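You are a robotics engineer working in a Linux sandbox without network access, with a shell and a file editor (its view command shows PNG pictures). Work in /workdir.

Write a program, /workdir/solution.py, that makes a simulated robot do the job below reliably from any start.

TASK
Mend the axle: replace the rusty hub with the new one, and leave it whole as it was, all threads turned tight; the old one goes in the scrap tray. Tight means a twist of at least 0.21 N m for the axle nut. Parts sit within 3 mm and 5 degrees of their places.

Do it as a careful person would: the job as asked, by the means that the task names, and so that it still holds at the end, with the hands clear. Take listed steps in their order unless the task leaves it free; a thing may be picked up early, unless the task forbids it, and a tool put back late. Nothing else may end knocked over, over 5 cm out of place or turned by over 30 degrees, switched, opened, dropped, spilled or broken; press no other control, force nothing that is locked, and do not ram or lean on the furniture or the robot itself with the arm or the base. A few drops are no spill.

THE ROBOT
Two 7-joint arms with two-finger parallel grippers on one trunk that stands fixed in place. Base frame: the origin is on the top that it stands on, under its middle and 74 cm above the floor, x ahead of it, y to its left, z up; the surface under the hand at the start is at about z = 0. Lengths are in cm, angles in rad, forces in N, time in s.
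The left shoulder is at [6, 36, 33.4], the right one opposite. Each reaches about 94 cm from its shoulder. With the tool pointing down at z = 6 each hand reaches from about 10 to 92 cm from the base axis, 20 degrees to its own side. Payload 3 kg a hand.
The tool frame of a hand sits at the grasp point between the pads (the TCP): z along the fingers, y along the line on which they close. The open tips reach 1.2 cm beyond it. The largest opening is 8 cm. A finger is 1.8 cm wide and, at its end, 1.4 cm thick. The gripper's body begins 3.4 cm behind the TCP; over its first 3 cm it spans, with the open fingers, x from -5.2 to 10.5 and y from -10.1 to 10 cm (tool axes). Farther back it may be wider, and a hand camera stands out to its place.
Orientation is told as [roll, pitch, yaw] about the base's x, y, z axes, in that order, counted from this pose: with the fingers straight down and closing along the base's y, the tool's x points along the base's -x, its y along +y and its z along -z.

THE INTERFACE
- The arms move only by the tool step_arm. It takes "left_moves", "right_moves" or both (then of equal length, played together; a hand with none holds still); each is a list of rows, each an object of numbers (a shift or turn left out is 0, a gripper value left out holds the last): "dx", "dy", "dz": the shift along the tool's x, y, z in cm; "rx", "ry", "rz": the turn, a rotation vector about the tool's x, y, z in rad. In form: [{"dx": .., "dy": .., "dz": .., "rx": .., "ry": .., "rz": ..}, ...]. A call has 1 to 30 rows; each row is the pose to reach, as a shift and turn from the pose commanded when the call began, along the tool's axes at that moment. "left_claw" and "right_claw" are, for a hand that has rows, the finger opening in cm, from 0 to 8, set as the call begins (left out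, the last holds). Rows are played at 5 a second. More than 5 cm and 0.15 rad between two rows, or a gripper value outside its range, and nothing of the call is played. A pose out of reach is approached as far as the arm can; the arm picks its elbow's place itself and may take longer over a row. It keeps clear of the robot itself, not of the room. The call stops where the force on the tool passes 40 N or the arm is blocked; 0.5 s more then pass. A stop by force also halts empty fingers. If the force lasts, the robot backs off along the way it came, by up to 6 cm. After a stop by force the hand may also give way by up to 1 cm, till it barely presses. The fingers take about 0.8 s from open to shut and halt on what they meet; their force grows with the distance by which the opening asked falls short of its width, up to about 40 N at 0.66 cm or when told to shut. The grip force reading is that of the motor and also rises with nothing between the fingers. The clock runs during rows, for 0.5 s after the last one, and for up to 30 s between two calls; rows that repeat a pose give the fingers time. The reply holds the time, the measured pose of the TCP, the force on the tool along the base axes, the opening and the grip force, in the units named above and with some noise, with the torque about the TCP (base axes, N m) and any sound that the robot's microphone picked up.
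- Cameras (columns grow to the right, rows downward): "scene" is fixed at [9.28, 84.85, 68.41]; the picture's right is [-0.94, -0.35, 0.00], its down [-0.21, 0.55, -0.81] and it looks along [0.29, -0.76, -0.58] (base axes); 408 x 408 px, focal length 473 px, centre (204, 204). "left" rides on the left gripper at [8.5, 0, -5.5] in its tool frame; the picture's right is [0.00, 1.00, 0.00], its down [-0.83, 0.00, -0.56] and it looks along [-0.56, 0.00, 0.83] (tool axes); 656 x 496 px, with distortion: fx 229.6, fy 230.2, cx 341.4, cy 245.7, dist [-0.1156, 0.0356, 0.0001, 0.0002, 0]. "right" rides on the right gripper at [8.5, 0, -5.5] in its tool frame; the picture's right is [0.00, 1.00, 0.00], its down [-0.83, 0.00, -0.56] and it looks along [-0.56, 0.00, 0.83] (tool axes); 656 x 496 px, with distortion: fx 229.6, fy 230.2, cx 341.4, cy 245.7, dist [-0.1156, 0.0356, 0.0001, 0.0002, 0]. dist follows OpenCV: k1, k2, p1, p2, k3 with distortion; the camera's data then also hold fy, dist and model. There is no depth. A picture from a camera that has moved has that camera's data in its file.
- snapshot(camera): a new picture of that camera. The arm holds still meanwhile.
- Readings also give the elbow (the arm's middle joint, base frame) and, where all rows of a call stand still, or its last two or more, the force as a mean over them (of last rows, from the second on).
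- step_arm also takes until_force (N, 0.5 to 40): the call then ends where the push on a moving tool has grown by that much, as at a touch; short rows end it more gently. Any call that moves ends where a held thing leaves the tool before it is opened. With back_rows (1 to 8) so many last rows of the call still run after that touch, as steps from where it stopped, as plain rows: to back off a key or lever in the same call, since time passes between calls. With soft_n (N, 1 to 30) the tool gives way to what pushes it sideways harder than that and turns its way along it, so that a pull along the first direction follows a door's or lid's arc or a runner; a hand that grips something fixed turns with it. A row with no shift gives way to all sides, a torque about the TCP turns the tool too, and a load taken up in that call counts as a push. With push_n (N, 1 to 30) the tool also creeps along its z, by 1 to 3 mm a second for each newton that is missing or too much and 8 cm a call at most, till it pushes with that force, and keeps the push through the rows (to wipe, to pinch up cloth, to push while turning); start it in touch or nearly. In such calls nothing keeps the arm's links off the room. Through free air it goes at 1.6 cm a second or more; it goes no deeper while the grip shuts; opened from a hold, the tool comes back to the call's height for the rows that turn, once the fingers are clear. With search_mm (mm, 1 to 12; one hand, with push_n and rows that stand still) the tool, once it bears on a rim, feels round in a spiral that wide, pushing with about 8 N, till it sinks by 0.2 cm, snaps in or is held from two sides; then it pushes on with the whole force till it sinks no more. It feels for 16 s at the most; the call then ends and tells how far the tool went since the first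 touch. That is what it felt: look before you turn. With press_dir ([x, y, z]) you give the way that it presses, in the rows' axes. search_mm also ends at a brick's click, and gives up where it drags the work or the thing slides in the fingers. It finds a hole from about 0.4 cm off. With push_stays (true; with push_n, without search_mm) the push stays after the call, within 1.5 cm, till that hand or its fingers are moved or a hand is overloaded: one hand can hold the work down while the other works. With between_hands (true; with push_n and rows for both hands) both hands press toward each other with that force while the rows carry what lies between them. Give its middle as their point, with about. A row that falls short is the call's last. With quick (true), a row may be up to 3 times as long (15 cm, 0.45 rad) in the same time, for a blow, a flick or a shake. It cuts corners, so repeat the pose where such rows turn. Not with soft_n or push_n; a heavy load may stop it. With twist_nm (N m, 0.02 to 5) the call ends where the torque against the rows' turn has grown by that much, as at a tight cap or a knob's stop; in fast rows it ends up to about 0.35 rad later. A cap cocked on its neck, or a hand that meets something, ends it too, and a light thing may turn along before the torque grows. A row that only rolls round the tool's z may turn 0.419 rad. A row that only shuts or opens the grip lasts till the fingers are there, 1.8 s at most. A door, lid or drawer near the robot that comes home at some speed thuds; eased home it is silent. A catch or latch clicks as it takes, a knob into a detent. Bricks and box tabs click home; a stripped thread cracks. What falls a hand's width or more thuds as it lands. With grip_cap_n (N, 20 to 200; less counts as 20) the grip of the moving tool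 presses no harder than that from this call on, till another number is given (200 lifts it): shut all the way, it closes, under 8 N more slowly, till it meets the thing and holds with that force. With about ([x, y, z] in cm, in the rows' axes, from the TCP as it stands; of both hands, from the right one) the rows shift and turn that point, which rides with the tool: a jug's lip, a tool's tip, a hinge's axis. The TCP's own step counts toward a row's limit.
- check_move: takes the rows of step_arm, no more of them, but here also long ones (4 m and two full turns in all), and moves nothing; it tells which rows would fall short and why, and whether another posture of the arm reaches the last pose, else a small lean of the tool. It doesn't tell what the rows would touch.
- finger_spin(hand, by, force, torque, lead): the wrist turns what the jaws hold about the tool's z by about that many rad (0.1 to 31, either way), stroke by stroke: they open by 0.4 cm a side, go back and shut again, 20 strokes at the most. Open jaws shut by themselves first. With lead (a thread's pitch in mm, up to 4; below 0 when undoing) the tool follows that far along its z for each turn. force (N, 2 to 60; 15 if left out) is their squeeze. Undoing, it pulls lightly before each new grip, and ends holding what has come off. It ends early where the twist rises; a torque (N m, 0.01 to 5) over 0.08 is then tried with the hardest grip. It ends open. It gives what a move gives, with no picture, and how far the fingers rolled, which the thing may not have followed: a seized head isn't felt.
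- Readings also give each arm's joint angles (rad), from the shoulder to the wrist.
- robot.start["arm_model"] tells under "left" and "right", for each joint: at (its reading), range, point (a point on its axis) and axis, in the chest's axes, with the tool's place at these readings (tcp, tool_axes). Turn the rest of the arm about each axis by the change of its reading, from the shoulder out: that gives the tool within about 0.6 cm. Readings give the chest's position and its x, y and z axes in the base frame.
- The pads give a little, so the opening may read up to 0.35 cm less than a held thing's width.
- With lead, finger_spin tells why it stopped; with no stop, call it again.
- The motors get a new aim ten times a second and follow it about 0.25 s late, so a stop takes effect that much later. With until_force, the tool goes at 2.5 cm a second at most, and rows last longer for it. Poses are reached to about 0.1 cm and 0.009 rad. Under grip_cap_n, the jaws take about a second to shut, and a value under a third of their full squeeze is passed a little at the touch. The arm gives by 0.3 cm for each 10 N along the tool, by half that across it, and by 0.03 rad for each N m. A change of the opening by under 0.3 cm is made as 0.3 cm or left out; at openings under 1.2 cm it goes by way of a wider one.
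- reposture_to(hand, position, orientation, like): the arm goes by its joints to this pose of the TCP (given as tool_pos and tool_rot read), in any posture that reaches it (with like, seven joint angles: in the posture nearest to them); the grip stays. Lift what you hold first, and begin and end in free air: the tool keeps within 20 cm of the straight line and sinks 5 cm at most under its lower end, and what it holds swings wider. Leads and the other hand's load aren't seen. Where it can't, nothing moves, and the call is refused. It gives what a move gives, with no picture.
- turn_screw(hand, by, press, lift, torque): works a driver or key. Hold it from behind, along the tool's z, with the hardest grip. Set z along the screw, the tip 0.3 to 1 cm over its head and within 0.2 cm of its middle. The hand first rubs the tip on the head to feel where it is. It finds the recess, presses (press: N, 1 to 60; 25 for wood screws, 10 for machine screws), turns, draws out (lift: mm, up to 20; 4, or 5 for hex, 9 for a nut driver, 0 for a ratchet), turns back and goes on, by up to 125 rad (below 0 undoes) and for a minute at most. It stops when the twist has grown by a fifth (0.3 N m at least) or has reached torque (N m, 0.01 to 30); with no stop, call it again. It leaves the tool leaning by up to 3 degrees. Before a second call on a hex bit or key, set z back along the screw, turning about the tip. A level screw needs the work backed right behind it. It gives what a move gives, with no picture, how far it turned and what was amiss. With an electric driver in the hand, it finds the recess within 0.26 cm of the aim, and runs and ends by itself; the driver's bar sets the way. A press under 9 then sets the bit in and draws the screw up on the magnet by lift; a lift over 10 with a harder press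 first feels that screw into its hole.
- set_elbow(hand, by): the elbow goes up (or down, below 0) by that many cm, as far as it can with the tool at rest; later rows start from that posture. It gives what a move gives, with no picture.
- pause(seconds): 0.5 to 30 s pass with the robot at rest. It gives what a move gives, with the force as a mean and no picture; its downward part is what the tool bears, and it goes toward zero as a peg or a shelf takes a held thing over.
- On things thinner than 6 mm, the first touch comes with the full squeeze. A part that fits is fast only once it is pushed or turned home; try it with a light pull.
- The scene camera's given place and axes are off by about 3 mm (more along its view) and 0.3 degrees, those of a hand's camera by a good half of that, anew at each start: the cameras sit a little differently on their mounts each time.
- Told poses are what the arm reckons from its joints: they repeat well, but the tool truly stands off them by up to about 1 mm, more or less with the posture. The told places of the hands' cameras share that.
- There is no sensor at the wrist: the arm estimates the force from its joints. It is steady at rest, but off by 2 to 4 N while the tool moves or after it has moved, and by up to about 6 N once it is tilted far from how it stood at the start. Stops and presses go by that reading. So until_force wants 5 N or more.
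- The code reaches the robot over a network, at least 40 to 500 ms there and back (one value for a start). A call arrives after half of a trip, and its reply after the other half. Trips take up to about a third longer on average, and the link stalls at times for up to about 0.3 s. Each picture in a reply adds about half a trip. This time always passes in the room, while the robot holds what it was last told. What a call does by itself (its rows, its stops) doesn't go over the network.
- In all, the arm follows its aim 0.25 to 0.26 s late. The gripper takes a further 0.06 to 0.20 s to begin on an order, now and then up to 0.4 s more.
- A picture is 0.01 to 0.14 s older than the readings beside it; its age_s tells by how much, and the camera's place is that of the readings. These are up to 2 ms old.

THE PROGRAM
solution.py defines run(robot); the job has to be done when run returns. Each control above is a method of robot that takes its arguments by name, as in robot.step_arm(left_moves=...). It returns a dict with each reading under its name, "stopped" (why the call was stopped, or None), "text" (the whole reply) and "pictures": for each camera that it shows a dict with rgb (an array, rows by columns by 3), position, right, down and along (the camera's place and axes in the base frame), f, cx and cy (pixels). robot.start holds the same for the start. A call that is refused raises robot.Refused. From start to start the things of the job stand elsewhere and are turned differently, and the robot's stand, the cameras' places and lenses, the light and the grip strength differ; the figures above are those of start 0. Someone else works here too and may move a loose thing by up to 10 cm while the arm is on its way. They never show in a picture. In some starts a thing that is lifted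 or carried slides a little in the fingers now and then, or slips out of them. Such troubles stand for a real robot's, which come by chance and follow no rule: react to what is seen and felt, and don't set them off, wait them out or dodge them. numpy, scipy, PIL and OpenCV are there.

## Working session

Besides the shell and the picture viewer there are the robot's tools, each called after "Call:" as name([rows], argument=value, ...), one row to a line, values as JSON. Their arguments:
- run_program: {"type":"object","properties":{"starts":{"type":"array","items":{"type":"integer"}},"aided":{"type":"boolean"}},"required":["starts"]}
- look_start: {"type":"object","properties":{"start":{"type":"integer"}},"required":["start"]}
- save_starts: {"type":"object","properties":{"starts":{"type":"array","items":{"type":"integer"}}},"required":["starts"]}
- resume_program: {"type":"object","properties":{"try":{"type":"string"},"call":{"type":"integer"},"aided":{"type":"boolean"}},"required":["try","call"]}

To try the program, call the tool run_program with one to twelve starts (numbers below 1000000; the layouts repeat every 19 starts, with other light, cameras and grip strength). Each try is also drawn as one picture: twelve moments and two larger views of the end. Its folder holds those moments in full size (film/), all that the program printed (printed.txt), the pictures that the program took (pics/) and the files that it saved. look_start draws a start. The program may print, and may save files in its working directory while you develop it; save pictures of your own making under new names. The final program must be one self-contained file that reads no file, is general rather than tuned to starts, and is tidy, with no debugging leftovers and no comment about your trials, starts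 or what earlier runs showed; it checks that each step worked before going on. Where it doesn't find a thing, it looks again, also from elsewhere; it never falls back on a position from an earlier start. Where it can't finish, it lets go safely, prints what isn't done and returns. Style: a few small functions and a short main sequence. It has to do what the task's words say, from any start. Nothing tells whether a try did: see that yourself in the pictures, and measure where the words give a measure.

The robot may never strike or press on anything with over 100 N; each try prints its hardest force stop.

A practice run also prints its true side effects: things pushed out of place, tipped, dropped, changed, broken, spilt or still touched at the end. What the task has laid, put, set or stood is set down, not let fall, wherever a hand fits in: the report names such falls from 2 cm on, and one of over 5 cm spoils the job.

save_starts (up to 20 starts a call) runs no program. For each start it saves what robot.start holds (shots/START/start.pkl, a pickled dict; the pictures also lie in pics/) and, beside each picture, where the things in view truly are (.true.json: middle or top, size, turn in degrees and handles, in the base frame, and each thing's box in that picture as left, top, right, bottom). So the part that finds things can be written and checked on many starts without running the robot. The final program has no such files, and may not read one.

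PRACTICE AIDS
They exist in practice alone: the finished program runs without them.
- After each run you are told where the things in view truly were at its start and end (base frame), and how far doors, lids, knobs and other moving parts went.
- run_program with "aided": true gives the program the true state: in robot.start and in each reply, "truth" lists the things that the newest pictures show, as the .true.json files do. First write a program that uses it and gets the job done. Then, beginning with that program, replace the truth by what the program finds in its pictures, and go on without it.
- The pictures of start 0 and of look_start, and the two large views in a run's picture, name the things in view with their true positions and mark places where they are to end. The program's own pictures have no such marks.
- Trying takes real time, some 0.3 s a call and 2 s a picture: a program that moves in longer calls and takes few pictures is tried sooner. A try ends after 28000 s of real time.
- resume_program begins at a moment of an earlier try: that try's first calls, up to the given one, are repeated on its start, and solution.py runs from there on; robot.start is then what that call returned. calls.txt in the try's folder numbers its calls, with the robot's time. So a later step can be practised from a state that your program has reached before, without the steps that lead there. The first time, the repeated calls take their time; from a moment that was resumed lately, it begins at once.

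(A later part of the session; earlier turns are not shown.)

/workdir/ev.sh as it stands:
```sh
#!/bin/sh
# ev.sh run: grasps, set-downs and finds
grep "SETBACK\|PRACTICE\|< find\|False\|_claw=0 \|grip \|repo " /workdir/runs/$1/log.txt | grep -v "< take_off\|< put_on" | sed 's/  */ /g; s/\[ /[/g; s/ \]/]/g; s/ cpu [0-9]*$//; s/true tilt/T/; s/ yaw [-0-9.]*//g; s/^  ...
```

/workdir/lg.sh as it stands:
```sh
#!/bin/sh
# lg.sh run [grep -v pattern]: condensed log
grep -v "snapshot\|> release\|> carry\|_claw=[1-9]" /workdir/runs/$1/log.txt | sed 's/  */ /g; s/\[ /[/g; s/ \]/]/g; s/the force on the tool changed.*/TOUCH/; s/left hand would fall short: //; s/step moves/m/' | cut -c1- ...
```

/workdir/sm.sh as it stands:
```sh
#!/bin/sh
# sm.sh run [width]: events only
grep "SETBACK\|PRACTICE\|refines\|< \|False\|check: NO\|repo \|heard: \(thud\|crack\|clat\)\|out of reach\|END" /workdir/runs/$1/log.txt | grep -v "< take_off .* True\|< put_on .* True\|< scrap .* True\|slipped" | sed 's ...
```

Call:
run_program(starts=[12,13,14,15,16,17,18,20,22,24,26,28], aided=true)

```text
start 12: the program ran to its end; ended at 1262 s after 561 calls; force stops 0; side effects: wh nut was dropped, not set down; wh new was dropped, not set down; picture: runs/038_start12/film.png
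truly, at the start (base frame, cm): new hub middle [38.2, 48.4, 2.6], turned 155.0 degrees; dust cap middle [35.0, 14.0, 13.7], turned -90.0 degrees; rusty hub middle [35.0, 14.0, 8.8], turned -90.0 degrees; scrap tray top [22.5, -9.5, 0.4], turned -84.0 degrees; wheel hub leaflet middle [60.0, 42.1, 13.3], turned -92.0 degrees
truly, at the end (base frame, cm): new hub middle [35.0, 14.0, 8.8], turned -88.0 degrees; dust cap middle [35.0, 14.0, 13.7], turned -57.0 degrees; rusty hub middle [22.4, -9.7, 3.0], turned -146.0 degrees; scrap tray top [22.5, -9.5, 0.4], turned -84.0 degrees; scrap tray middle [22.5, -9.5, 1.8], turned -84.0 degrees; wheel hub leaflet middle [60.0, 42.1, 13.3], turned -92.0 degrees
nut: it slipped out of the fingers
nut: it slipped out of the fingers
nut: it slipped out of the fingers
new hub: it slipped out of the fingers
new hub: it slipped out of the fingers
new hub: it slipped out of the fingers
new hub: it slipped out of the fingers
The axle is mended.

start 13: the program ran to its end; ended at 1235 s after 479 calls; force stops 0; side effects: none; picture: runs/038_start13/film.png
truly, at the start (base frame, cm): new hub middle [28.2, 31.8, 2.6], turned 18.0 degrees; dust cap middle [35.0, 9.0, 13.7], turned -90.0 degrees; rusty hub middle [35.0, 9.0, 8.8], turned -90.0 degrees; scrap tray top [23.8, -14.3, 0.4], turned -68.0 degrees; wheel hub leaflet middle [56.0, 25.6, 13.3], turned -84.0 degrees
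truly, at the end (base frame, cm): new hub middle [35.0, 9.0, 8.8], turned 5.0 degrees; dust cap middle [35.0, 9.0, 13.7], turned 163.0 degrees; rusty hub middle [24.4, -13.9, 3.0], turned -57.0 degrees; scrap tray top [24.4, -13.9, 0.4], turned -68.0 degrees; wheel hub leaflet middle [56.0, 25.6, 13.3], turned -84.0 degrees; scrap tray middle [24.4, -13.9, 1.8], turned -68.0 degrees
cap: it slipped out of the fingers
spacer: it slipped out of the fingers
rusty hub: it slipped out of the fingers
new hub: it slipped out of the fingers
new hub: it slipped out of the fingers
spacer: it is no longer there
cap: it slipped out of the fingers
cap: the fingers did not get hold of it
cap: it slipped out of the fingers
The axle is mended.

start 14: the program ran to its end; ended at 649 s after 276 calls; force stops 0; side effects: none; picture: runs/038_start14/film.png
truly, at the start (base frame, cm): new hub middle [38.1, 27.4, 2.6], turned 88.0 degrees; dust cap middle [35.0, 9.0, 13.7], turned -90.0 degrees; rusty hub middle [35.0, 9.0, 8.8], turned -90.0 degrees; wheel hub leaflet middle [57.0, 28.6, 13.3], turned -91.0 degrees; rust loosener can middle [68.0, -34.0, 11.0], turned -110.0 degrees; brake cleaner can middle [69.0, -43.0, 9.8], turned -78.0 degrees
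truly, at the end (base frame, cm): new hub middle [38.1, 27.4, 2.6], turned 88.0 degrees; thrust spacer middle [25.5, -52.5, 1.7], turned 100.0 degrees; axle nut middle [40.3, 54.9, 0.7], turned 159.0 degrees; dust cap middle [46.4, -7.4, 2.2], turned -78.0 degrees; rusty hub middle [35.0, 9.0, 8.8], turned -90.0 degrees; wheel hub leaflet middle [57.0, 28.6, 13.3], turned -91.0 degrees
nut: it slipped out of the fingers
spacer: it slipped out of the fingers
Stopped: the spacer was not found. Not done: take_off spacer, scrap rusty hub, put_on new hub, put_on spacer, put_on nut, put_on cap

start 15: the program ran to its end; ended at 1617 s after 581 calls; force stops 0; side effects: none; picture: runs/038_start15/film.png
truly, at the start (base frame, cm): new hub middle [29.9, 24.9, 2.6], turned 113.0 degrees; dust cap middle [35.0, 4.0, 13.7], turned -90.0 degrees; rusty hub middle [35.0, 4.0, 8.8], turned -90.0 degrees; scrap tray top [41.9, -22.8, 0.4], turned -127.0 degrees; rust loosener can middle [68.0, -39.0, 11.0], turned -110.0 degrees; wheel hub leaflet middle [54.7, 22.3, 13.3], turned -93.0 degrees; brake cleaner can middle [69.0, -48.0, 9.8], turned -78.0 degrees; oil bottle middle [68.0, -69.0, 11.2], turned -82.0 degrees
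truly, at the end (base frame, cm): new hub middle [35.0, 4.0, 8.8], turned 91.0 degrees; thrust spacer middle [35.0, 4.1, 11.9], turned -29.0 degrees; axle nut middle [35.0, 4.0, 13.0], turned -12.0 degrees; dust cap middle [21.9, -13.3, 2.4], turned -123.0 degrees; rusty hub middle [42.0, -22.9, 3.0], turned -147.0 degrees; scrap tray top [42.0, -22.9, 0.4], turned -127.0 degrees; scrap tray middle [42.0, -22.9, 1.8], turned -127.0 degrees
cap: it slipped out of the fingers
cap: it slipped out of the fingers
spacer: it slipped out of the fingers
new hub: it slipped out of the fingers
spacer: it slipped out of the fingers
nut: it slipped out of the fingers
cap: it is no longer there
cap: it is no longer there
cap: it is no longer there
cap: it is no longer there
cap: the fingers did not get hold of it
cap: it does not go onto the axle
cap: it slipped out of the fingers
cap: it is no longer there
cap: it is no longer there
Stopped: it did not work in several tries. Not done: put_on cap

start 16: the program ran to its end; ended at 1266 s after 484 calls; force stops 0; side effects: none; picture: runs/038_start16/film.png
truly, at the start (base frame, cm): new hub middle [34.7, 38.3, 2.6], turned -39.0 degrees; dust cap middle [35.0, 9.0, 13.7], turned -90.0 degrees; rusty hub middle [35.0, 9.0, 8.8], turned -90.0 degrees; scrap tray top [40.1, -18.9, 0.4], turned -91.0 degrees; wheel hub leaflet middle [60.8, 41.8, 13.3], turned -98.0 degrees; scrap tray middle [40.1, -18.9, 1.8], turned -91.0 degrees
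truly, at the end (base frame, cm): new hub middle [35.0, 9.0, 8.8], turned 2.0 degrees; dust cap middle [35.0, 9.0, 13.7], turned 109.0 degrees; rusty hub middle [39.9, -18.9, 3.0], turned -78.0 degrees; scrap tray top [40.1, -19.1, 0.4], turned -91.0 degrees; scrap tray middle [40.1, -19.1, 1.8], turned -91.0 degrees
cap: it slipped out of the fingers
cap: it slipped out of the fingers
cap: it slipped out of the fingers
cap: it slipped out of the fingers
new hub: it slipped out of the fingers
new hub: it slipped out of the fingers
new hub: it slipped out of the fingers
The axle is mended.

start 17: the program ran to its end; ended at 1217 s after 445 calls; force stops 1, the hardest at 40 N; side effects: none; picture: runs/038_start17/film.png
truly, at the start (base frame, cm): new hub middle [25.5, 31.3, 2.6], turned -37.0 degrees; dust cap middle [35.0, 4.0, 13.7], turned -90.0 degrees; rusty hub middle [35.0, 4.0, 8.8], turned -90.0 degrees; scrap tray top [48.2, -14.6, 0.4], turned -129.0 degrees; rust loosener can middle [68.0, -39.0, 11.0], turned -110.0 degrees; brake cleaner can middle [69.0, -48.0, 9.8], turned -78.0 degrees; wheel hub leaflet middle [59.6, 24.0, 13.3], turned -96.0 degrees; oil bottle middle [68.0, -69.0, 11.2], turned -82.0 degrees
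truly, at the end (base frame, cm): new hub middle [35.0, 4.0, 8.8], turned -89.0 degrees; dust cap middle [35.0, 4.0, 13.7], turned -60.0 degrees; rusty hub middle [46.7, -12.5, 3.0], turned -123.0 degrees; scrap tray top [48.2, -14.5, 0.4], turned -129.0 degrees; scrap tray middle [48.2, -14.5, 1.8], turned -129.0 degrees; wheel hub leaflet middle [59.7, 24.0, 13.3], turned -96.0 degrees
nut: it does not turn as it should (it turns too hard, or the strokes slip, at about 1.11 N m)
nut: it slipped out of the fingers
spacer: it slipped out of the fingers
rusty hub: it slipped out of the fingers
new hub: it slipped out of the fingers
spacer: it slipped out of the fingers
spacer: it is no longer there
spacer: it slipped out of the fingers
spacer: it slipped out of the fingers
The axle is mended.

start 18: the program ran to its end; ended at 903 s after 429 calls; force stops 0; side effects: wh nut on the floor; picture: runs/038_start18/film.png
truly, at the start (base frame, cm): new hub middle [11.1, 19.0, 2.6], turned -7.0 degrees; dust cap middle [30.0, 4.0, 13.7], turned -90.0 degrees; rusty hub middle [30.0, 4.0, 8.8], turned -90.0 degrees; scrap tray top [38.4, -17.6, 0.4], turned -87.0 degrees; wheel hub leaflet middle [52.6, 18.4, 13.3], turned -76.0 degrees; rust loosener can middle [63.0, -39.0, 11.0], turned -110.0 degrees; brake cleaner can middle [64.0, -48.0, 9.8], turned -78.0 degrees; scrap tray middle [38.4, -17.6, 1.8], turned -87.0 degrees
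truly, at the end (base frame, cm): new hub middle [11.1, 19.0, 2.6], turned -7.0 degrees; thrust spacer middle [30.0, 4.0, 11.9], turned -90.0 degrees; dust cap middle [21.9, -14.3, 2.2], turned -55.0 degrees; rusty hub middle [30.0, 4.0, 8.8], turned -90.0 degrees; scrap tray top [38.4, -17.6, 0.4], turned -87.0 degrees; scrap tray middle [38.4, -17.6, 1.8], turned -87.0 degrees; wheel hub leaflet middle [52.6, 16.5, 13.3], turned -77.0 degrees; rust loosener can middle [63.0, -39.0, 11.0], turned -110.0 degrees
cap: it slipped out of the fingers
nut: it slipped out of the fingers
nut: it slipped out of the fingers
nut: it slipped out of the fingers
nut: the hand met something
nut: it slipped out of the fingers
nut: it slipped out of the fingers
Stopped: the nut was not found. Not done: take_off nut, take_off spacer, scrap rusty hub, put_on new hub, put_on spacer, put_on nut, put_on cap

start 20: the program crashed; ended at 994 s after 406 calls; force stops 1, the hardest at 69 N; side effects: wh worn is still touched; picture: runs/038_start20/film.png
truly, at the start (base frame, cm): new hub middle [26.6, 41.8, 2.6], turned -60.0 degrees; dust cap middle [30.0, 9.0, 13.7], turned -90.0 degrees; rusty hub middle [30.0, 9.0, 8.8], turned -90.0 degrees; scrap tray top [19.1, -15.2, 0.4], turned -118.0 degrees; wheel hub leaflet middle [52.1, 39.7, 13.3], turned -86.0 degrees; rust loosener can middle [63.0, -34.0, 11.0], turned -110.0 degrees
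truly, at the end (base frame, cm): new hub middle [26.6, 41.8, 2.6], turned -60.0 degrees; thrust spacer middle [52.8, -11.8, 0.5], turned -75.0 degrees; axle nut middle [43.1, -14.5, 0.7], turned 94.0 degrees; dust cap middle [46.9, 0.5, 2.2], turned -96.0 degrees; rusty hub middle [21.1, -15.8, 4.0], turned 46.0 degrees; scrap tray middle [18.0, -17.5, 1.8], turned -119.0 degrees
nut: it slipped out of the fingers
spacer: it slipped out of the fingers
spacer: it slipped out of the fingers
rusty hub: it slipped out of the fingers
rusty hub: the fingers did not get hold of it
rusty hub: the fingers did not get hold of it
rusty hub: it slipped out of the fingers
rusty hub: the fingers met something
rusty hub: the fingers did not get hold of it
rusty hub: the fingers did not get hold of it
rusty hub: the arm was stopped (stopped in row 2 (right hand): the arm was blocked (arm near the robot's body); the commanded pose is now the measured one)
rusty hub: the arm was stopped (stopped in row 1 (right hand): the arm was blocked (arm near the robot's body); the commanded pose is now the measured one)
rusty hub: the arm was stopped (stopped in row 1 (right hand): the arm was blocked (arm near the robot's body); the commanded pose is now the measured one)
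Stopped: it did not work in several tries. Not done: scrap rusty hub, put_on new hub, put_on spacer, put_on nut, put_on cap
Traceback (most recent call last):
  File "solution.py", line 1360, in run
    try: _run(_Robot(robot))
         ~~~~^^^^^^^^^^^^^^^
  File "solution.py", line 1290, in run
    job.withdraw()
    ~~~~~~~~~~~~^^
  File "solution.py", line 1223, in withdraw
    self.hand.feel(1.0)
    ~~~~~~~~~~~~~~^^^^^
  File "solution.py", line 564, in feel
    return not self.play(path + path[-1:], until_force=8)
               ~~~~~~~~~^^^^^^^^^^^^^^^^^^^^^^^^^^^^^^^^^
  File "solution.py", line 517, in play
    self.note(self.robot.step_arm(**self.moves(rows), **options))
              ~~~~~~~~~~~~~~~~~~~^^^^^^^^^^^^^^^^^^^^^^^^^^^^^^^
  File "solution.py", line 1309, in call
    r = hook(s._r, k, a) if hook else getattr(s._r, k)(**a)
        ~~~~^^^^^^^^^^^^
  File "solution.py", line 1370, in _HOOK
    if name == 'step_arm' and j and j.held and _STACK[-1] in ('travel', 'lift') and _S.get('drops', 0) < 7 and rng.random() < _DROP_P * (0.4 if _STACK[-1] == 'lift' else 1):
                                               ~~~~~~^^^^
IndexError: list index out of range

start 22: the program ran to its end; ended at 1079 s after 389 calls; force stops 0; side effects: none; picture: runs/038_start22/film.png
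truly, at the start (base frame, cm): new hub middle [24.3, 32.6, 2.6], turned -122.0 degrees; dust cap middle [30.0, 9.0, 13.7], turned -90.0 degrees; rusty hub middle [30.0, 9.0, 8.8], turned -90.0 degrees; scrap tray top [41.4, -12.4, 0.4], turned -96.0 degrees; wheel hub leaflet middle [52.3, 32.9, 13.3], turned -85.0 degrees; scrap tray middle [41.4, -12.4, 1.8], turned -96.0 degrees; rust loosener can middle [63.0, -34.0, 11.0], turned -110.0 degrees
truly, at the end (base frame, cm): new hub middle [30.0, 9.0, 8.8], turned -169.0 degrees; dust cap middle [30.0, 9.0, 13.7], turned -101.0 degrees; rusty hub middle [38.1, -11.3, 3.0], turned 63.0 degrees; scrap tray top [40.7, -12.5, 0.4], turned -95.0 degrees; scrap tray middle [40.7, -12.5, 1.8], turned -95.0 degrees; wheel hub leaflet middle [52.3, 32.9, 13.3], turned -85.0 degrees
nut: it slipped out of the fingers
spacer: it slipped out of the fingers
rusty hub: it slipped out of the fingers
rusty hub: it slipped out of the fingers
rusty hub: it slipped out of the fingers
rusty hub: it slipped out of the fingers
new hub: it slipped out of the fingers
nut: the fingers met something
The axle is mended.

start 24: the program ran to its end; ended at 1287 s after 504 calls; force stops 0; side effects: none; picture: runs/038_start24/film.png
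truly, at the start (base frame, cm): new hub middle [44.6, 18.3, 2.6], turned -105.0 degrees; dust cap middle [27.6, 6.4, 13.7], turned -135.0 degrees; rusty hub middle [27.6, 6.4, 8.8], turned -135.0 degrees; scrap tray top [24.2, -17.2, 0.4], turned -100.0 degrees; wheel hub leaflet middle [63.6, 4.7, 13.3], turned -133.0 degrees
truly, at the end (base frame, cm): new hub middle [27.6, 6.4, 8.8], turned -134.0 degrees; dust cap middle [27.6, 6.4, 13.7], turned -44.0 degrees; rusty hub middle [24.2, -17.2, 3.0], turned -147.0 degrees; scrap tray top [24.2, -17.2, 0.4], turned -100.0 degrees; scrap tray middle [24.2, -17.2, 1.8], turned -100.0 degrees; wheel hub leaflet middle [63.6, 4.7, 13.3], turned -133.0 degrees; rust loosener can middle [20.5, -47.4, 11.0], turned -155.0 degrees; brake cleaner can middle [14.8, -54.4, 9.8], turned -123.0 degrees
spacer: it slipped out of the fingers
new hub: it is no longer there
new hub: it slipped out of the fingers
spacer: it slipped out of the fingers
spacer: it slipped out of the fingers
spacer: it slipped out of the fingers
cap: it slipped out of the fingers
cap: it slipped out of the fingers
The axle is mended.

start 26: the program ran to its end; ended at 1153 s after 517 calls; force stops 2, the hardest at 40 N; side effects: none; picture: runs/038_start26/film.png
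truly, at the start (base frame, cm): new hub middle [29.5, 34.3, 2.6], turned 39.0 degrees; dust cap middle [30.0, 9.0, 13.7], turned -90.0 degrees; rusty hub middle [30.0, 9.0, 8.8], turned -90.0 degrees; scrap tray top [35.9, -15.4, 0.4], turned -102.0 degrees; wheel hub leaflet middle [55.4, 32.7, 13.3], turned -94.0 degrees; rust loosener can middle [63.0, -34.0, 11.0], turned -110.0 degrees
truly, at the end (base frame, cm): new hub middle [29.5, 34.3, 2.6], turned 39.0 degrees; axle nut middle [36.6, 56.4, 0.7], turned -18.0 degrees; dust cap middle [46.0, -1.4, 2.2], turned -119.0 degrees; rusty hub middle [30.0, 9.0, 8.8], turned -91.0 degrees; scrap tray top [35.9, -15.4, 0.4], turned -102.0 degrees; scrap tray middle [35.9, -15.4, 1.8], turned -102.0 degrees; wheel hub leaflet middle [55.4, 32.7, 13.3], turned -94.0 degrees
spacer: it slipped out of the fingers
spacer: the hand met something
spacer: the hand met something
spacer: the hand met something
spacer: the hand met something
spacer: the hand met something
spacer: the hand met something
spacer: the hand met something
spacer: the hand met something
spacer: the hand met something
Stopped: it did not work in several tries. Not done: take_off spacer, scrap rusty hub, put_on new hub, put_on spacer, put_on nut, put_on cap

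start 28: the program ran to its end; ended at 916 s after 402 calls; force stops 0; side effects: none; picture: runs/038_start28/film.png
truly, at the start (base frame, cm): new hub middle [33.5, 40.9, 2.6], turned 100.0 degrees; dust cap middle [30.0, 19.0, 13.7], turned -90.0 degrees; rusty hub middle [30.0, 19.0, 8.8], turned -90.0 degrees; wheel hub leaflet middle [56.3, 30.8, 13.3], turned -89.0 degrees; rust loosener can middle [63.0, -24.0, 11.0], turned -110.0 degrees
truly, at the end (base frame, cm): new hub middle [33.5, 40.9, 2.6], turned 100.0 degrees; thrust spacer middle [30.0, 19.0, 11.9], turned -90.0 degrees; axle nut middle [32.8, 16.3, 11.8], turned 123.0 degrees; dust cap middle [37.4, 2.5, 2.2], turned -101.0 degrees; rusty hub middle [30.0, 19.0, 8.8], turned -90.0 degrees; scrap tray top [19.9, -10.1, 0.4], turned -121.0 degrees; scrap tray middle [19.9, -10.1, 1.8], turned -121.0 degrees
nut: it slipped out of the fingers
nut: it is no longer there
Stopped: the nut was not found. Not done: take_off nut, take_off spacer, scrap rusty hub, put_on new hub, put_on spacer, put_on nut, put_on cap
```

```bash
cd /workdir && ./sm.sh 038_start14 150 | tail -30; echo; ./sm.sh 038_start28 150 | tail -30
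```

```text
66 step moves=16 [40.9 51.05 16.95] [-0. 0. 0.65] F [2. 1. -0.] op 0.0 q [-0.1 -0.2 -0.3 2.8 -0.1 0.6 0.3] heard: thud the held thing left the tool; t
81 refines [40.5 55. 0.] => 1.12 [40.37 54.98 0.67] 3
81 < find nut None at [40.37 54.98 0.67] tilt 0 ERR [0.07 0.08 -0.03] T 0
95 DROP spacer at [34.15 7.09 18.68]
112 refines [29.11 5.45 0.84] => 0.16 [28.64 7.18 6.57] 3
121 refines [31.22 3.55 4.94] => 0.09 [32.31 2.93 6.7] 3
130 refines [34.69 8.97 12.34] => 0.16 [33.94 9.23 12.87] 3
155 refines [27.6 7.94 0.84] => 0.15 [27.03 8.68 0.51] 3
164 refines [43. -24. 0.] => 0.10 [43.21 -25.68 1.83] 3
173 refines [41. -15.5 0.] => 0.11 [41.38 -17.82 1.47] 3
211 refines [44. 27.5 0.] => 0.26 [46.6 28.52 1.29] 2
220 refines [31.5 58. 0.] => 0.00 3
231 refines [41.75 9.5 4.96] => 0.13 [40.63 8.54 7.09] 3
238 check: NO left  the arm is stretched; short by 4.1 cm and 0.052 rad; no clear posture reaches the las
255 refines [35.14 8.93 11.46] => 0.17 [35.32 9.53 13.08] 3
264 refines [27.65 10.46 0.86] => 0.15 [27.78 7.43 6.77] 3
275 refines [66. 65.5 0.] => 0.01 [63.75 67.45 1.84] 3
275 SETBACK the spacer was not found
276 END cpu 79.301581043

76 check: NO right  joint 2, 7 at its end (1 is at the shoulder); short by 0.4 cm and 1.868 rad; anot
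90 refines [32.93 16.5 8.84] => 0.29 [33.87 18.92 9.5] 3
107 refines [21.16 -17.81 0.46] => 0.35 [21.32 -21.06 1.84] 4
108 check: NO right  joint 2, 7 at its end (1 is at the shoulder); short by 0.5 cm and 0.489 rad; another
118 refines [12.16 -12.39 0.46] => 0.61 [8.82 -13.76 1.13] 3
150 check: NO right  the arm would meet the robot's body; short by 3.3 cm and 1.449 rad; another po
161 refines [8.56 -12.55 0.46] => 0.39 [9.55 -10.1 2.38] 3
170 refines [19. -21.5 0.] => 0.29 [21.73 -20.57 1.85] 3
179 refines [11. -16.5 0.] => 0.34 [13.84 -16.71 1.01] 3
179 < find nut None at [8.82 -13.76 1.13] tilt 90 ERR [-23.98 -30.06 -10.67] T 12
185 check: NO right  joint 2, 4 at its end (1 is at the shoulder); short by 9.1 cm and 3.822 rad; another
193 measure nut False m=0.00 at [8.82 -13.76 1.13] tilt 90 ERR [-23.98 -30.06 -10.67] T 12
193 SETBACK it is no longer there
196 measure nut False m=0.00 at [8.82 -13.76 1.13] tilt 90 ERR [-23.98 -30.06 -10.67] T 12
214 refines [9.16 -13.5 0.46] => 0.33 [8.28 -12.89 1.84] 3
223 refines [28.46 -7.62 0.46] => 0.50 [31.14 -8.51 1.9] 3
232 refines [19.44 -19.69 0.46] => 0.26 [21.05 -20.14 1.43] 3
259 refines [11. -16.5 0.] => 0.28 [12.89 -15.11 1.79] 3
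268 refines [13.5 -18. 0.] => 0.20 [15.12 -16.57 1.8] 3
287 refines [14.56 -13.25 0.46] => 0.31 [13.04 -16.15 1.82] 4
304 check: NO right  joint 7 at its end (1 is at the shoulder); short by 1.1 cm and 0.855 rad; another po
320 refines [8.5 -9.5 0.] => 0.38 [10.97 -8.04 2.27] 3
331 refines [10. -7. 0.] => 0.39 [8.63 -9.67 1.35] 3
341 refines [11.5 -4.5 0.] => 0.43 [10.02 -7.56 1.9] 3
351 check: NO left  the arm is stretched; short by 3.8 cm and 0.052 rad; no clear posture reaches the las
370 refines [12. -17.5 0.] => 0.35 [14.49 -16.4 1.87] 3
380 refines [9.5 -16. 0.] => 0.25 [9.03 -13.54 0.1] 3
401 refines [12.85 -12.22 0.46] => 0.41 [11.03 -15.03 1.24] 4
401 SETBACK the nut was not found
402 END cpu 128.830420729
```

```bash
cd /workdir && ./lg.sh 038_start26 190 | awk '/PRACTICE/{p=1} p' | head -90
```

```text
 84 336.3 PRACTICE DROP spacer at [34.62 4.09 14.7]
 86 342.1 m=24 [36.39 2.12 13.51] [0. 0. -0.68] F [-2. 2. 1.] op 0.0 q [0.6 0.1 0.3 2.6 -0.1 0.5 0.2] practice: it left the tool
 86 342.1 SETBACK it slipped out of the fingers
 86 342.1 > recover spacer 
 88 344.6 m=3 [36.37 2.12 16.44] [0. 0. -0.68] F [-0. -1. -2.] op 1.6 
 88 344.6 > find spacer 
 91 348.9 m=8 [38.1 0.22 26.02] [0.01 0.6 -0.84] F [-1. -2. -3.] op 7.97 
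 94 354.1 m=13 [30.05 -0.09 15.37] [-0. -0. 0.39] F [0. 0. 1.] op 7.97 q [0.6 -0. 0.4 2.6 0. 0.5 1.4] 
 97 359.2 m=18 [36.99 10.98 15.33] [0.01 0. -1.51] F [-1. -0. 2.] op 7.97 q [0.6 -0.1 0.1 2.7 0. 0.5 -0.8] 
100 363.4 m=13 [41.38 3.93 9.23] [0. -0. -2.91] F [-1. -0. 0.] op 7.97 q [0.6 0.3 0.2 2.5 -0.1 0.4 -2.1] 
101 363.4 refines [37.5 3. 0.] 0.65/0 0.24/90 0.23/90 0.20/90 0.24/90 0.64/0 0.65/0 0.64/0 => 0.65 [35.18 1.86 1.43] 3
101 363.4 < find spacer None at [35.18 1.86 1.43] yaw 0 tilt 0 ERR [-0.02 -0.04 -0.07] true tilt 0 yaw -74.0 cpu 21
101 363.4 > take_off spacer 
101 363.4 > take spacer at [35.18 1.86 1.43] yaw 0 tilt 0 ERR [-0.02 -0.04 -0.07] true tilt 0 yaw -74.0
103 373.5 m=24 [48.16 31.04 32.43] [0. -0. -1.4] F [1. -3. 0.] op 6.38 q [0.1 -0.4 -0. 2.5 -0. 1. -1.3] 
104 379.1 m=24 [38.04 54.8 42.43] [0. -0. 0.17] F [2. -0. -2.] op 6.38 q [-0.4 -0.6 -0.1 2.4 -0.1 1.3 -0.3] 
105 381.7 m=9 [31.98 59.94 47.97] [0. 0. 0.7] F [2. -2. -1.] op 6.38 
105 381.7 > calibrate 
106 387.4 stepR moves=24 [45. -10.24 28.46] [-0. 0.4 0.6] F [0. 1. -1.] op 8.0 q [0.5 0. 0.1 2.1 -0. 1.4 -0.] 
107 390.2 stepR moves=10 [29.97 8.97 21.04] [-0. 0.55 1.08] F [-1. 3. -0.] op 8.0 
109 393.9 stepR moves=12 [30.04 8.91 21.09] [0. 0. -0.13] F [0. 1. -1.] op 8.0 
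111 400.0 stepR moves=24 [30.04 8.97 21.02] [0. 0. 2.73] F [-0. 3. -0.] op 8.0 q [0.7 0.1 0.4 2.3 -0. 0.7 -1.6] 
112 401.6 stepR moves=4 [30.09 8.94 21.11] [0. 0. 3.08] F [-1. 2. -0.] op 8.0 
114 404.8 stepR moves=10 [30.05 8.97 21.08] [0. 0. 2.08] F [-1. 3. 1.] op 8.0 
116 408.1 stepR moves=10 [30.05 8.95 21.03] [0. -0. 1.08] F [0. 2. -0.] op 8.0 
117 408.1 axle [29.92 9.06 0.06] [-0.15 0.12 0.01] [-0.07 0.09 0.18 0. -0. 0.]
119 416.4 stepR moves=24 [44.38 -45.73 40.7] [0. 0. -0.21] F [0. 2. 0.] op 6.4 q [0.1 -0.5 -0.3 2.4 -0.2 1.3 0.1] 
120 419.1 stepR moves=10 [31.99 -59.96 48.] [0. -0. -0.7] F [-0. 2. -0.] op 6.4 
121 420.8 set_R by=20 [32. -59.96 47.99] [0. -0. -0.7] F [-0. 1. 0.] op 6.4 q [-0.7 -0.6 -0.1 2.3 -0. 1.5 -0.] 
123 426.9 m=24 [42.2 12.25 25.56] [0. 0.52 -0.2] F [-0. 2. -0.] op 6.38 q [0.1 0.1 0.4 2.2 0.1 1.4 0.3] 
124 429.6 m=10 [35.23 1.91 11.09] [-0. 0.64 -0.39] F [1. 0. -0.] op 6.38 
125 431.6 m=15 force=8 [35.21 1.96 9.32] [-0. 0.64 -0.4] F [0. -2. -2.] op 6.38 q [0.3 0.5 0.5 2.1 0. 1.2 0.4] TOUCH
125 431.6 SETBACK the hand met something
125 431.6 > recover spacer 
127 434.2 m=3 [35.18 1.9 12.32] [-0. 0.64 -0.39] F [0. 0. -2.] op 7.97 
127 434.2 > check spacer 
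128 434.2 measure spacer True m=0.57 at [35.22 1.89 1.39] yaw 0 tilt 0 ERR [0.02 -0.01 -0.11] true tilt 0 yaw -74.0
128 434.2 > take_off spacer 
128 434.2 > take spacer at [35.22 1.89 1.39] yaw 0 tilt 0 ERR [0.02 -0.01 -0.11] true tilt 0 yaw -74.0
130 441.7 m=24 [41.09 49.37 39.67] [-0. 0.15 0.44] F [1. -1. -1.] op 6.38 q [-0.4 -0.5 0. 2.4 0. 1.4 0.1] 
131 444.1 m=8 [31.91 59.89 48.1] [0. 0. 0.7] F [1. -1. -1.] op 6.38 
132 445.3 stepR moves=2 [31.98 -59.97 47.99] [0. -0. -0.7] F [0. 1. -0.] op 6.4 
134 451.4 m=24 [42.14 12.25 25.85] [0. 0.53 -0.2] F [1. 0. -1.] op 6.38 q [0.1 0.1 0.4 2.2 0.1 1.4 0.3] 
135 454.2 m=10 [35.3 1.96 11.04] [0.01 0.64 -0.39] F [1. 0. -0.] op 6.38 
136 457.5 m=15 force=8 [35.34 1.91 6.42] [0.01 0.64 -0.38] F [2. 0. 0.] op 6.38 q [0.3 0.6 0.5 2.1 -0. 1.1 0.4] TOUCH
136 457.5 SETBACK the hand met something
136 457.5 > recover spacer 
138 460.3 m=4 [35.3 1.91 12.4] [0.01 0.64 -0.39] F [1. -2. -3.] op 7.97 
139 462.9 m=9 [35.28 2.09 43.08] [0.01 0.64 -0.39] F [0. -1. -1.] op 7.97 
140 466.4 m=10 [60. 24.01 42.88] [-0.01 0. -0.01] F [0. -0. -0.] op 7.97 
141 468.4 repo [59.99 24.07 42.98] [0. 0. 0.] F [-0. -2. -0.] op 7.97 q [-0.1 -0. 0.3 1.9 0. 1.3 0.2] 
141 468.4 > find spacer 
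143 472.5 m=15 [36.91 -0.1 25.98] [0. 0.6 -0.86] F [-0. 0. -0.] op 7.97 q [0.4 0.3 0.5 1.9 -0.1 1.6 0.1] 
146 477.4 m=12 [27.14 1.43 14.21] [-0. 0. 0.27] F [1. -1. 1.] op 7.97 
149 481.5 m=13 [29.34 6.18 14.13] [-0. 0. -1.13] F [-0. 0. 0.] op 7.97 q [0.6 -0.1 0.4 2.8 0.1 0.5 -0.3] 
152 486.5 m=17 [35.03 2.99 14.2] [-0. 0. -3.03] F [-0. -0. -0.] op 7.97 q [0.6 0. 0.2 2.6 -0. 0.5 -2.2] 
153 486.5 refines [31.02 2.56 4.96] 0.20/90 0.03/90 0.03/90 0.13/90 0.05/90 0.10/90 0.00/46 0.06/29 => 0.20 [32.39 2.47 2.62] 3
155 491.8 m=4 [41.41 3.91 9.19] [0. 0. -2.91] F [-0. 0. 1.] op 7.97 
158 496.0 m=13 [37. 10.98 15.48] [0. -0. -1.51] F [-0. -2. -1.] op 7.97 q [0.6 -0.1 0.1 2.7 0. 0.5 -0.8] 
161 501.2 m=18 [30.05 -0.06 15.34] [0. -0. 0.39] F [1. 2. 0.] op 7.97 q [0.6 -0. 0.3 2.6 0. 0.5 1.4] 
162 501.2 refines [37.5 3. 0.] 0.59/0 0.26/90 0.19/90 0.19/90 0.22/90 0.55/0 0.58/0 0.54/0 => 0.59 [35.2 1.86 1.45] 3
162 501.2 < find spacer None at [35.2 1.86 1.45] yaw 0 tilt 0 ERR [0. -0.04 -0.05] true tilt 0 yaw -74.0 cpu 31
162 501.2 > take_off spacer 
162 501.2 > take spacer at [35.2 1.86 1.45] yaw 0 tilt 0 ERR [0. -0.04 -0.05] true tilt 0 yaw -74.0
164 511.6 m=24 [37.46 54.29 43.83] [-0. 0. 0.66] F [1. -1. 0.] op 6.38 q [0. -0.7 -0.4 2.4 -0.3 1.4 0.4] 
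165 513.3 m=5 [32.07 59.96 48.] [0. 0. 0.7] F [-0. -1. -1.] op 6.38 
166 514.8 set_ by=20 [32.08 59.98 47.98] [0. 0. 0.7] F [-0. 0. -1.] op 6.38 q [-0.3 -0.7 -0.3 2.3 -0.2 1.5 0.2] 
167 516.1 stepR moves=2 [31.98 -59.98 47.99] [0. -0. -0.7] F [-0. 2. 1.] op 6.4 
168 517.3 m=2 [31.99 60.05 47.99] [0. 0. 0.7] F [0. 0. -2.] op 6.38 
169 518.6 stepR moves=2 [31.98 -59.97 48.] [0. -0. -0.7] F [-0. 2. 1.] op 6.4 
171 524.9 m=24 [42. 12.3 23.09] [0. 0.53 -1.18] F [-1. -1. -2.] op 6.38 q [0.4 0.1 0.3 2.2 -0.3 1.3 -0.4] 
172 527.3 m=8 [35.1 1.92 11.01] [-0. 0.64 -1.58] F [-0. 0. 1.] op 6.38 
173 529.2 m=15 force=8 [35.15 1.87 9.54] [-0.01 0.64 -1.58] F [-0. -1. -0.] op 6.38 q [0.6 0.4 0.4 2.2 -0.5 1.2 -0.2] TOUCH
173 529.2 SETBACK the hand met something
173 529.2 > recover spacer 
175 531.8 m=3 [35.1 1.89 11.98] [0. 0.64 -1.57] F [-1. 1. -2.] op 7.97 
176 534.5 m=9 [35.06 1.9 43.05] [0. 0.64 -1.57] F [-2. 0. -1.] op 7.97 
177 539.1 m=15 [59.87 24.06 43.04] [-0. 0. 0.] F [0. -2. -2.] op 7.97 q [0.2 -0. 0. 1.9 0. 1.3 0.2] 
178 540.3 repo [59.99 23.94 42.99] [-0. 0. 0.] F [0. -0. 0.] op 7.97 q [0.2 -0. 0. 1.9 0. 1.3 0.2] 
178 540.3 > find spacer 
180 544.4 m=15 [36.77 0.12 25.89] [0. 0.6 -0.87] F [-0. -1. -1.] op 7.97 q [0.5 0.2 0.4 1.9 -0.1 1.6 0.1] 
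183 550.1 m=12 [27.17 1.68 14.12] [-0. 0. 0.27] F [-2. 0. 1.] op 7.97 
186 554.3 m=13 [29.3 6.39 14.16] [-0. 0. -1.13] F [-1. -1. -1.] op 7.97 q [0.7 -0.1 0.2 2.8 0.1 0.5 -0.3] 
189 559.3 m=17 [34.98 3.11 14.17] [0. 0. -3.03] F [-2. 0. 0.] op 7.97 q [0.7 0. 0.1 2.6 -0. 0.5 -2.2] 
190 559.3 refines [31.02 2.56 4.96] 0.25/90 0.05/90 0.04/90 0.13/90 0.14/90 0.21/90 0.22/18 0.09/45 => 0.25 [32.44 2.43 2.75] 3
192 565.5 m=6 [40.25 6.33 10.12] [0. -0. 2.92] F [-1. -1. -0.] op 7.97 
195 570.6 m=17 [35.38 15.07 16.29] [0. 0. -1.46] F [-0. -1. 0.] op 7.97 q [0.6 -0.2 0. 2.8 0. 0.5 -0.8] 
198 574.8 m=13 [28.34 7.61 16.21] [0. 0. -0.06] F [1. 0. -0.] op 7.97 q [0.5 -0.2 0.4 2.8 0.2 0.5 0.7] 
199 574.8 refines [36.28 7.06 0.86] 0.06/90 0.30/90 0.07/90 -0.04/90 0.02/90 0.07/90 0.08/49 0.04/48 => 0.15 [35.66 8.52 6.7] 3
201 580.7 m=8 [30.04 -0.1 15.38] [0. 0. 0.39] F [0. 1. 0.] op 7.97 
```

```bash
cd /workdir && ./ev.sh 038_start15 150 | awk '/cap/{c++} 1' | tail -42; ./lg.sh 038_start15 170 | grep -B4 "no longer there" | head -50
```

```text
274 SETBACK it slipped out of the fingers
290 < find spacer [20.94 0.13 0.43] tilt 0 ERR [-0.06 -0.07 -0.07] T 0
302 GRASP [20.91 0.14 1.44] [0. 0.12 -1.96] op 3.51 
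306 grip spacer True e=0.73 at [34.85 3.89 16.92] tilt 1 ERR [-0.05 -0.11 -0.08] T 0
319 GRASP [39.51 51.99 1.45] [-0. -0. 1.38] op 2.94 
322 SETBACK it slipped out of the fingers
339 < find nut [40.94 35.41 1.5] tilt 90 ERR [-0.06 0.01 0.] T 90
347 GRASP [40.89 35.46 1.83] [-0.01 0.9 -2.71] op 3.39 
352 grip nut True e=0.94 at [39.53 52.02 2.48] tilt 14 ERR [0.03 0.22 -0.02] T 16
369 < find nut [39.57 51.69 0.62] tilt 0 ERR [-0.13 -0.01 -0.08] T 0
376 GRASP [39.52 51.67 1.4] [-0. -0. -0.17] op 2.94 
381 grip nut True e=0.77 at [34.85 3.99 17.14] tilt 0 ERR [-0.05 0.09 0.04] T 0
396 measure cap False m=0.15 at [22.92 -11.27 2.16] tilt 0 ERR [-0.88 1.73 -0.24] T 90
396 SETBACK it is no longer there
403 measure cap False m=0.22 at [22.82 -11.01 2.12] tilt 0 ERR [-0.98 1.99 -0.28] T 90
403 SETBACK it is no longer there
408 repo [60.01 24.03 43.01] [0. -0. -0.] op 7.95 q [0.2 -0. 0. 1.9 0. 1.3 0.2] 
422 < find cap [23.64 -12.83 2.22] tilt 0 ERR [-0.16 0.17 -0.18] T 90
430 measure cap False m=0.27 at [23.64 -12.83 2.22] tilt 0 ERR [-0.16 0.17 -0.18] T 90
430 SETBACK it is no longer there
435 repo [60.01 24.04 42.98] [-0. 0. 0.] op 7.95 q [0.2 -0. 0. 1.9 0. 1.3 0.2] 
449 < find cap [23.79 -12.71 2.16] tilt 0 ERR [-0.01 0.29 -0.24] T 90
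457 measure cap False m=0.27 at [23.79 -12.71 2.16] tilt 0 ERR [-0.01 0.29 -0.24] T 90
457 SETBACK it is no longer there
462 repo [60.03 24.04 43.] [-0. 0. 0.] op 7.95 q [0.3 -0. -0. 1.9 0. 1.3 0.2] 
477 < find cap [23.66 -12.81 2.21] tilt 0 ERR [-0.14 0.19 -0.19] T 90
493 GRASP [23.33 -13. 2.74] [0. -0. 0.39] op 2.85 
493 SETBACK the fingers did not get hold of it
507 GRASP [23.71 -13.32 2.72] [-0. -0. -2.75] op 4.59 
511 grip cap True e=0.48 at [35. 3.89 18.81] tilt 1 ERR [0.1 -0.11 0.11] T 180
514 SETBACK it does not go onto the axle
517 PRACTICE DROP cap at [31.44 -4.96 12.45]
519 SETBACK it slipped out of the fingers
534 < find cap [40.33 -6.89 2.12] tilt 0 ERR [0.53 0.21 -0.18] T 90
538 measure cap False m=0.18 at [40.33 -6.89 2.12] tilt 0 ERR [0.53 0.21 -0.18] T 90
538 SETBACK it is no longer there
544 repo [60.02 24.02 43.04] [0. 0. -0.] op 8.01 q [-0.2 -0. 0.4 1.8 0. 1.3 0.2] 
557 < find cap [40.3 -6.86 2.15] tilt 0 ERR [0.5 0.24 -0.15] T 90
567 GRASP [40.03 -7.4 2.87] [-0. 0.63 -0.78] op 4.59 
571 grip cap False e=0.03 at [22.51 -13.47 3.58] tilt 0 ERR [0.51 -0.37 -0.42] T 88
580 measure cap False m=0.25 at [21.66 -13.18 2.1] tilt 0 ERR [-0.24 0.12 -0.3] T 90
580 SETBACK it is no longer there
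393 1169.2 measure cap True m=0.29 at [22.92 -11.27 2.16] yaw 0 tilt 0 ERR [-0.88 1.73 -0.24] true tilt 90 yaw -153.0
394 1171.8 m=3 [22.95 -11.23 7.54] [-0. 0. -1.18] F [2. -1. -2.] op 7.47 
395 1175.2 m=12 force=8 [22.99 -11.3 2.69] [-0. 0. -1.18] F [1. 1. 1.] op 7.47 
396 1175.2 measure cap False m=0.15 at [22.92 -11.27 2.16] yaw 0 tilt 0 ERR [-0.88 1.73 -0.24] true tilt 90 yaw -153.0
396 1175.2 SETBACK it is no longer there
--
399 1179.3 > put_on cap 
399 1179.3 > take cap at [22.82 -11.01 2.12] yaw 0 tilt 0 ERR [-0.98 1.99 -0.28] true tilt 90 yaw -153.0
402 1184.3 m=5 [22.85 -11. 7.5] [-0. -0.01 -0.79] F [0. -1. -0.] op 7.47 
403 1184.3 measure cap False m=0.22 at [22.82 -11.01 2.12] yaw 0 tilt 0 ERR [-0.98 1.99 -0.28] true tilt 90 yaw -153.0
403 1184.3 SETBACK it is no longer there
--
425 1248.0 set_R by=20 [32. -59.97 48.04] [0. -0. -0.7] F [-1. -0. 1.] op 8.01 q [-0.3 -0.7 -0.3 2.3 -0.2 1.5 0.2] 
428 1256.1 m=24 [45.96 13.35 29.69] [0.01 0. 0.] F [1. 1. -0.] op 7.47 q [0.3 -0.2 0.2 2.4 0.1 1. 0.5] 
429 1260.7 m=18 [23.71 -12.85 7.64] [0. -0. -0.39] F [-0. 0. -1.] op 7.47 q [0.8 0.4 0.4 2.3 -0.4 0.5 1.1] 
430 1260.7 measure cap False m=0.27 at [23.64 -12.83 2.22] yaw 0 tilt 0 ERR [-0.16 0.17 -0.18] true tilt 90 yaw -153.0
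430 1260.7 SETBACK it is no longer there
--
452 1322.1 set_R by=20 [31.96 -59.92 48.04] [-0.01 0. -0.7] F [0. 0. 2.] op 8.01 q [-0.4 -0.7 -0.2 2.3 -0.1 1.5 0.1] 
455 1330.4 m=24 [45.72 12.7 31.66] [0.01 0.01 -1.03] F [0. 1. -1.] op 7.47 q [0.5 -0.2 0.1 2.4 0. 1. -0.5] 
456 1334.6 m=16 [23.76 -12.64 7.41] [0. 0. -1.96] F [1. 1. -1.] op 7.47 q [0.9 0.4 0.3 2.3 -0.3 0.4 -0.6] 
457 1334.6 measure cap False m=0.27 at [23.79 -12.71 2.16] yaw 0 tilt 0 ERR [-0.01 0.29 -0.24] true tilt 90 yaw -153.0
457 1334.6 SETBACK it is no longer there
--
534 1515.0 > put_on cap 
534 1515.0 > take cap at [40.33 -6.89 2.12] yaw 0 tilt 0 ERR [0.53 0.21 -0.18] true tilt 90 yaw -152.0
537 1524.8 m=13 [40.3 -6.9 7.46] [-0. 0. 1.96] F [2. 0. 1.] op 7.5 q [0.3 0.5 0.5 2.2 -0.5 0.5 -3.1] 
538 1524.8 measure cap False m=0.18 at [40.33 -6.89 2.12] yaw 0 tilt 0 ERR [0.53 0.21 -0.18] true tilt 90 yaw -152.0
538 1524.8 SETBACK it is no longer there
--
576 1606.0 > put_on cap 
576 1606.0 > take cap at [21.66 -13.18 2.1] yaw 11 tilt 0 ERR [-0.24 0.12 -0.3] true tilt 90 yaw -123.0
579 1612.1 m=10 [21.64 -13.18 7.43] [0. 0. -1.37] F [1. -1. -0.] op 7.47 
580 1612.1 measure cap False m=0.25 at [21.66 -13.18 2.1] yaw 11 tilt 0 ERR [-0.24 0.12 -0.3] true tilt 90 yaw -123.0
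580 1612.1 SETBACK it is no longer there
```

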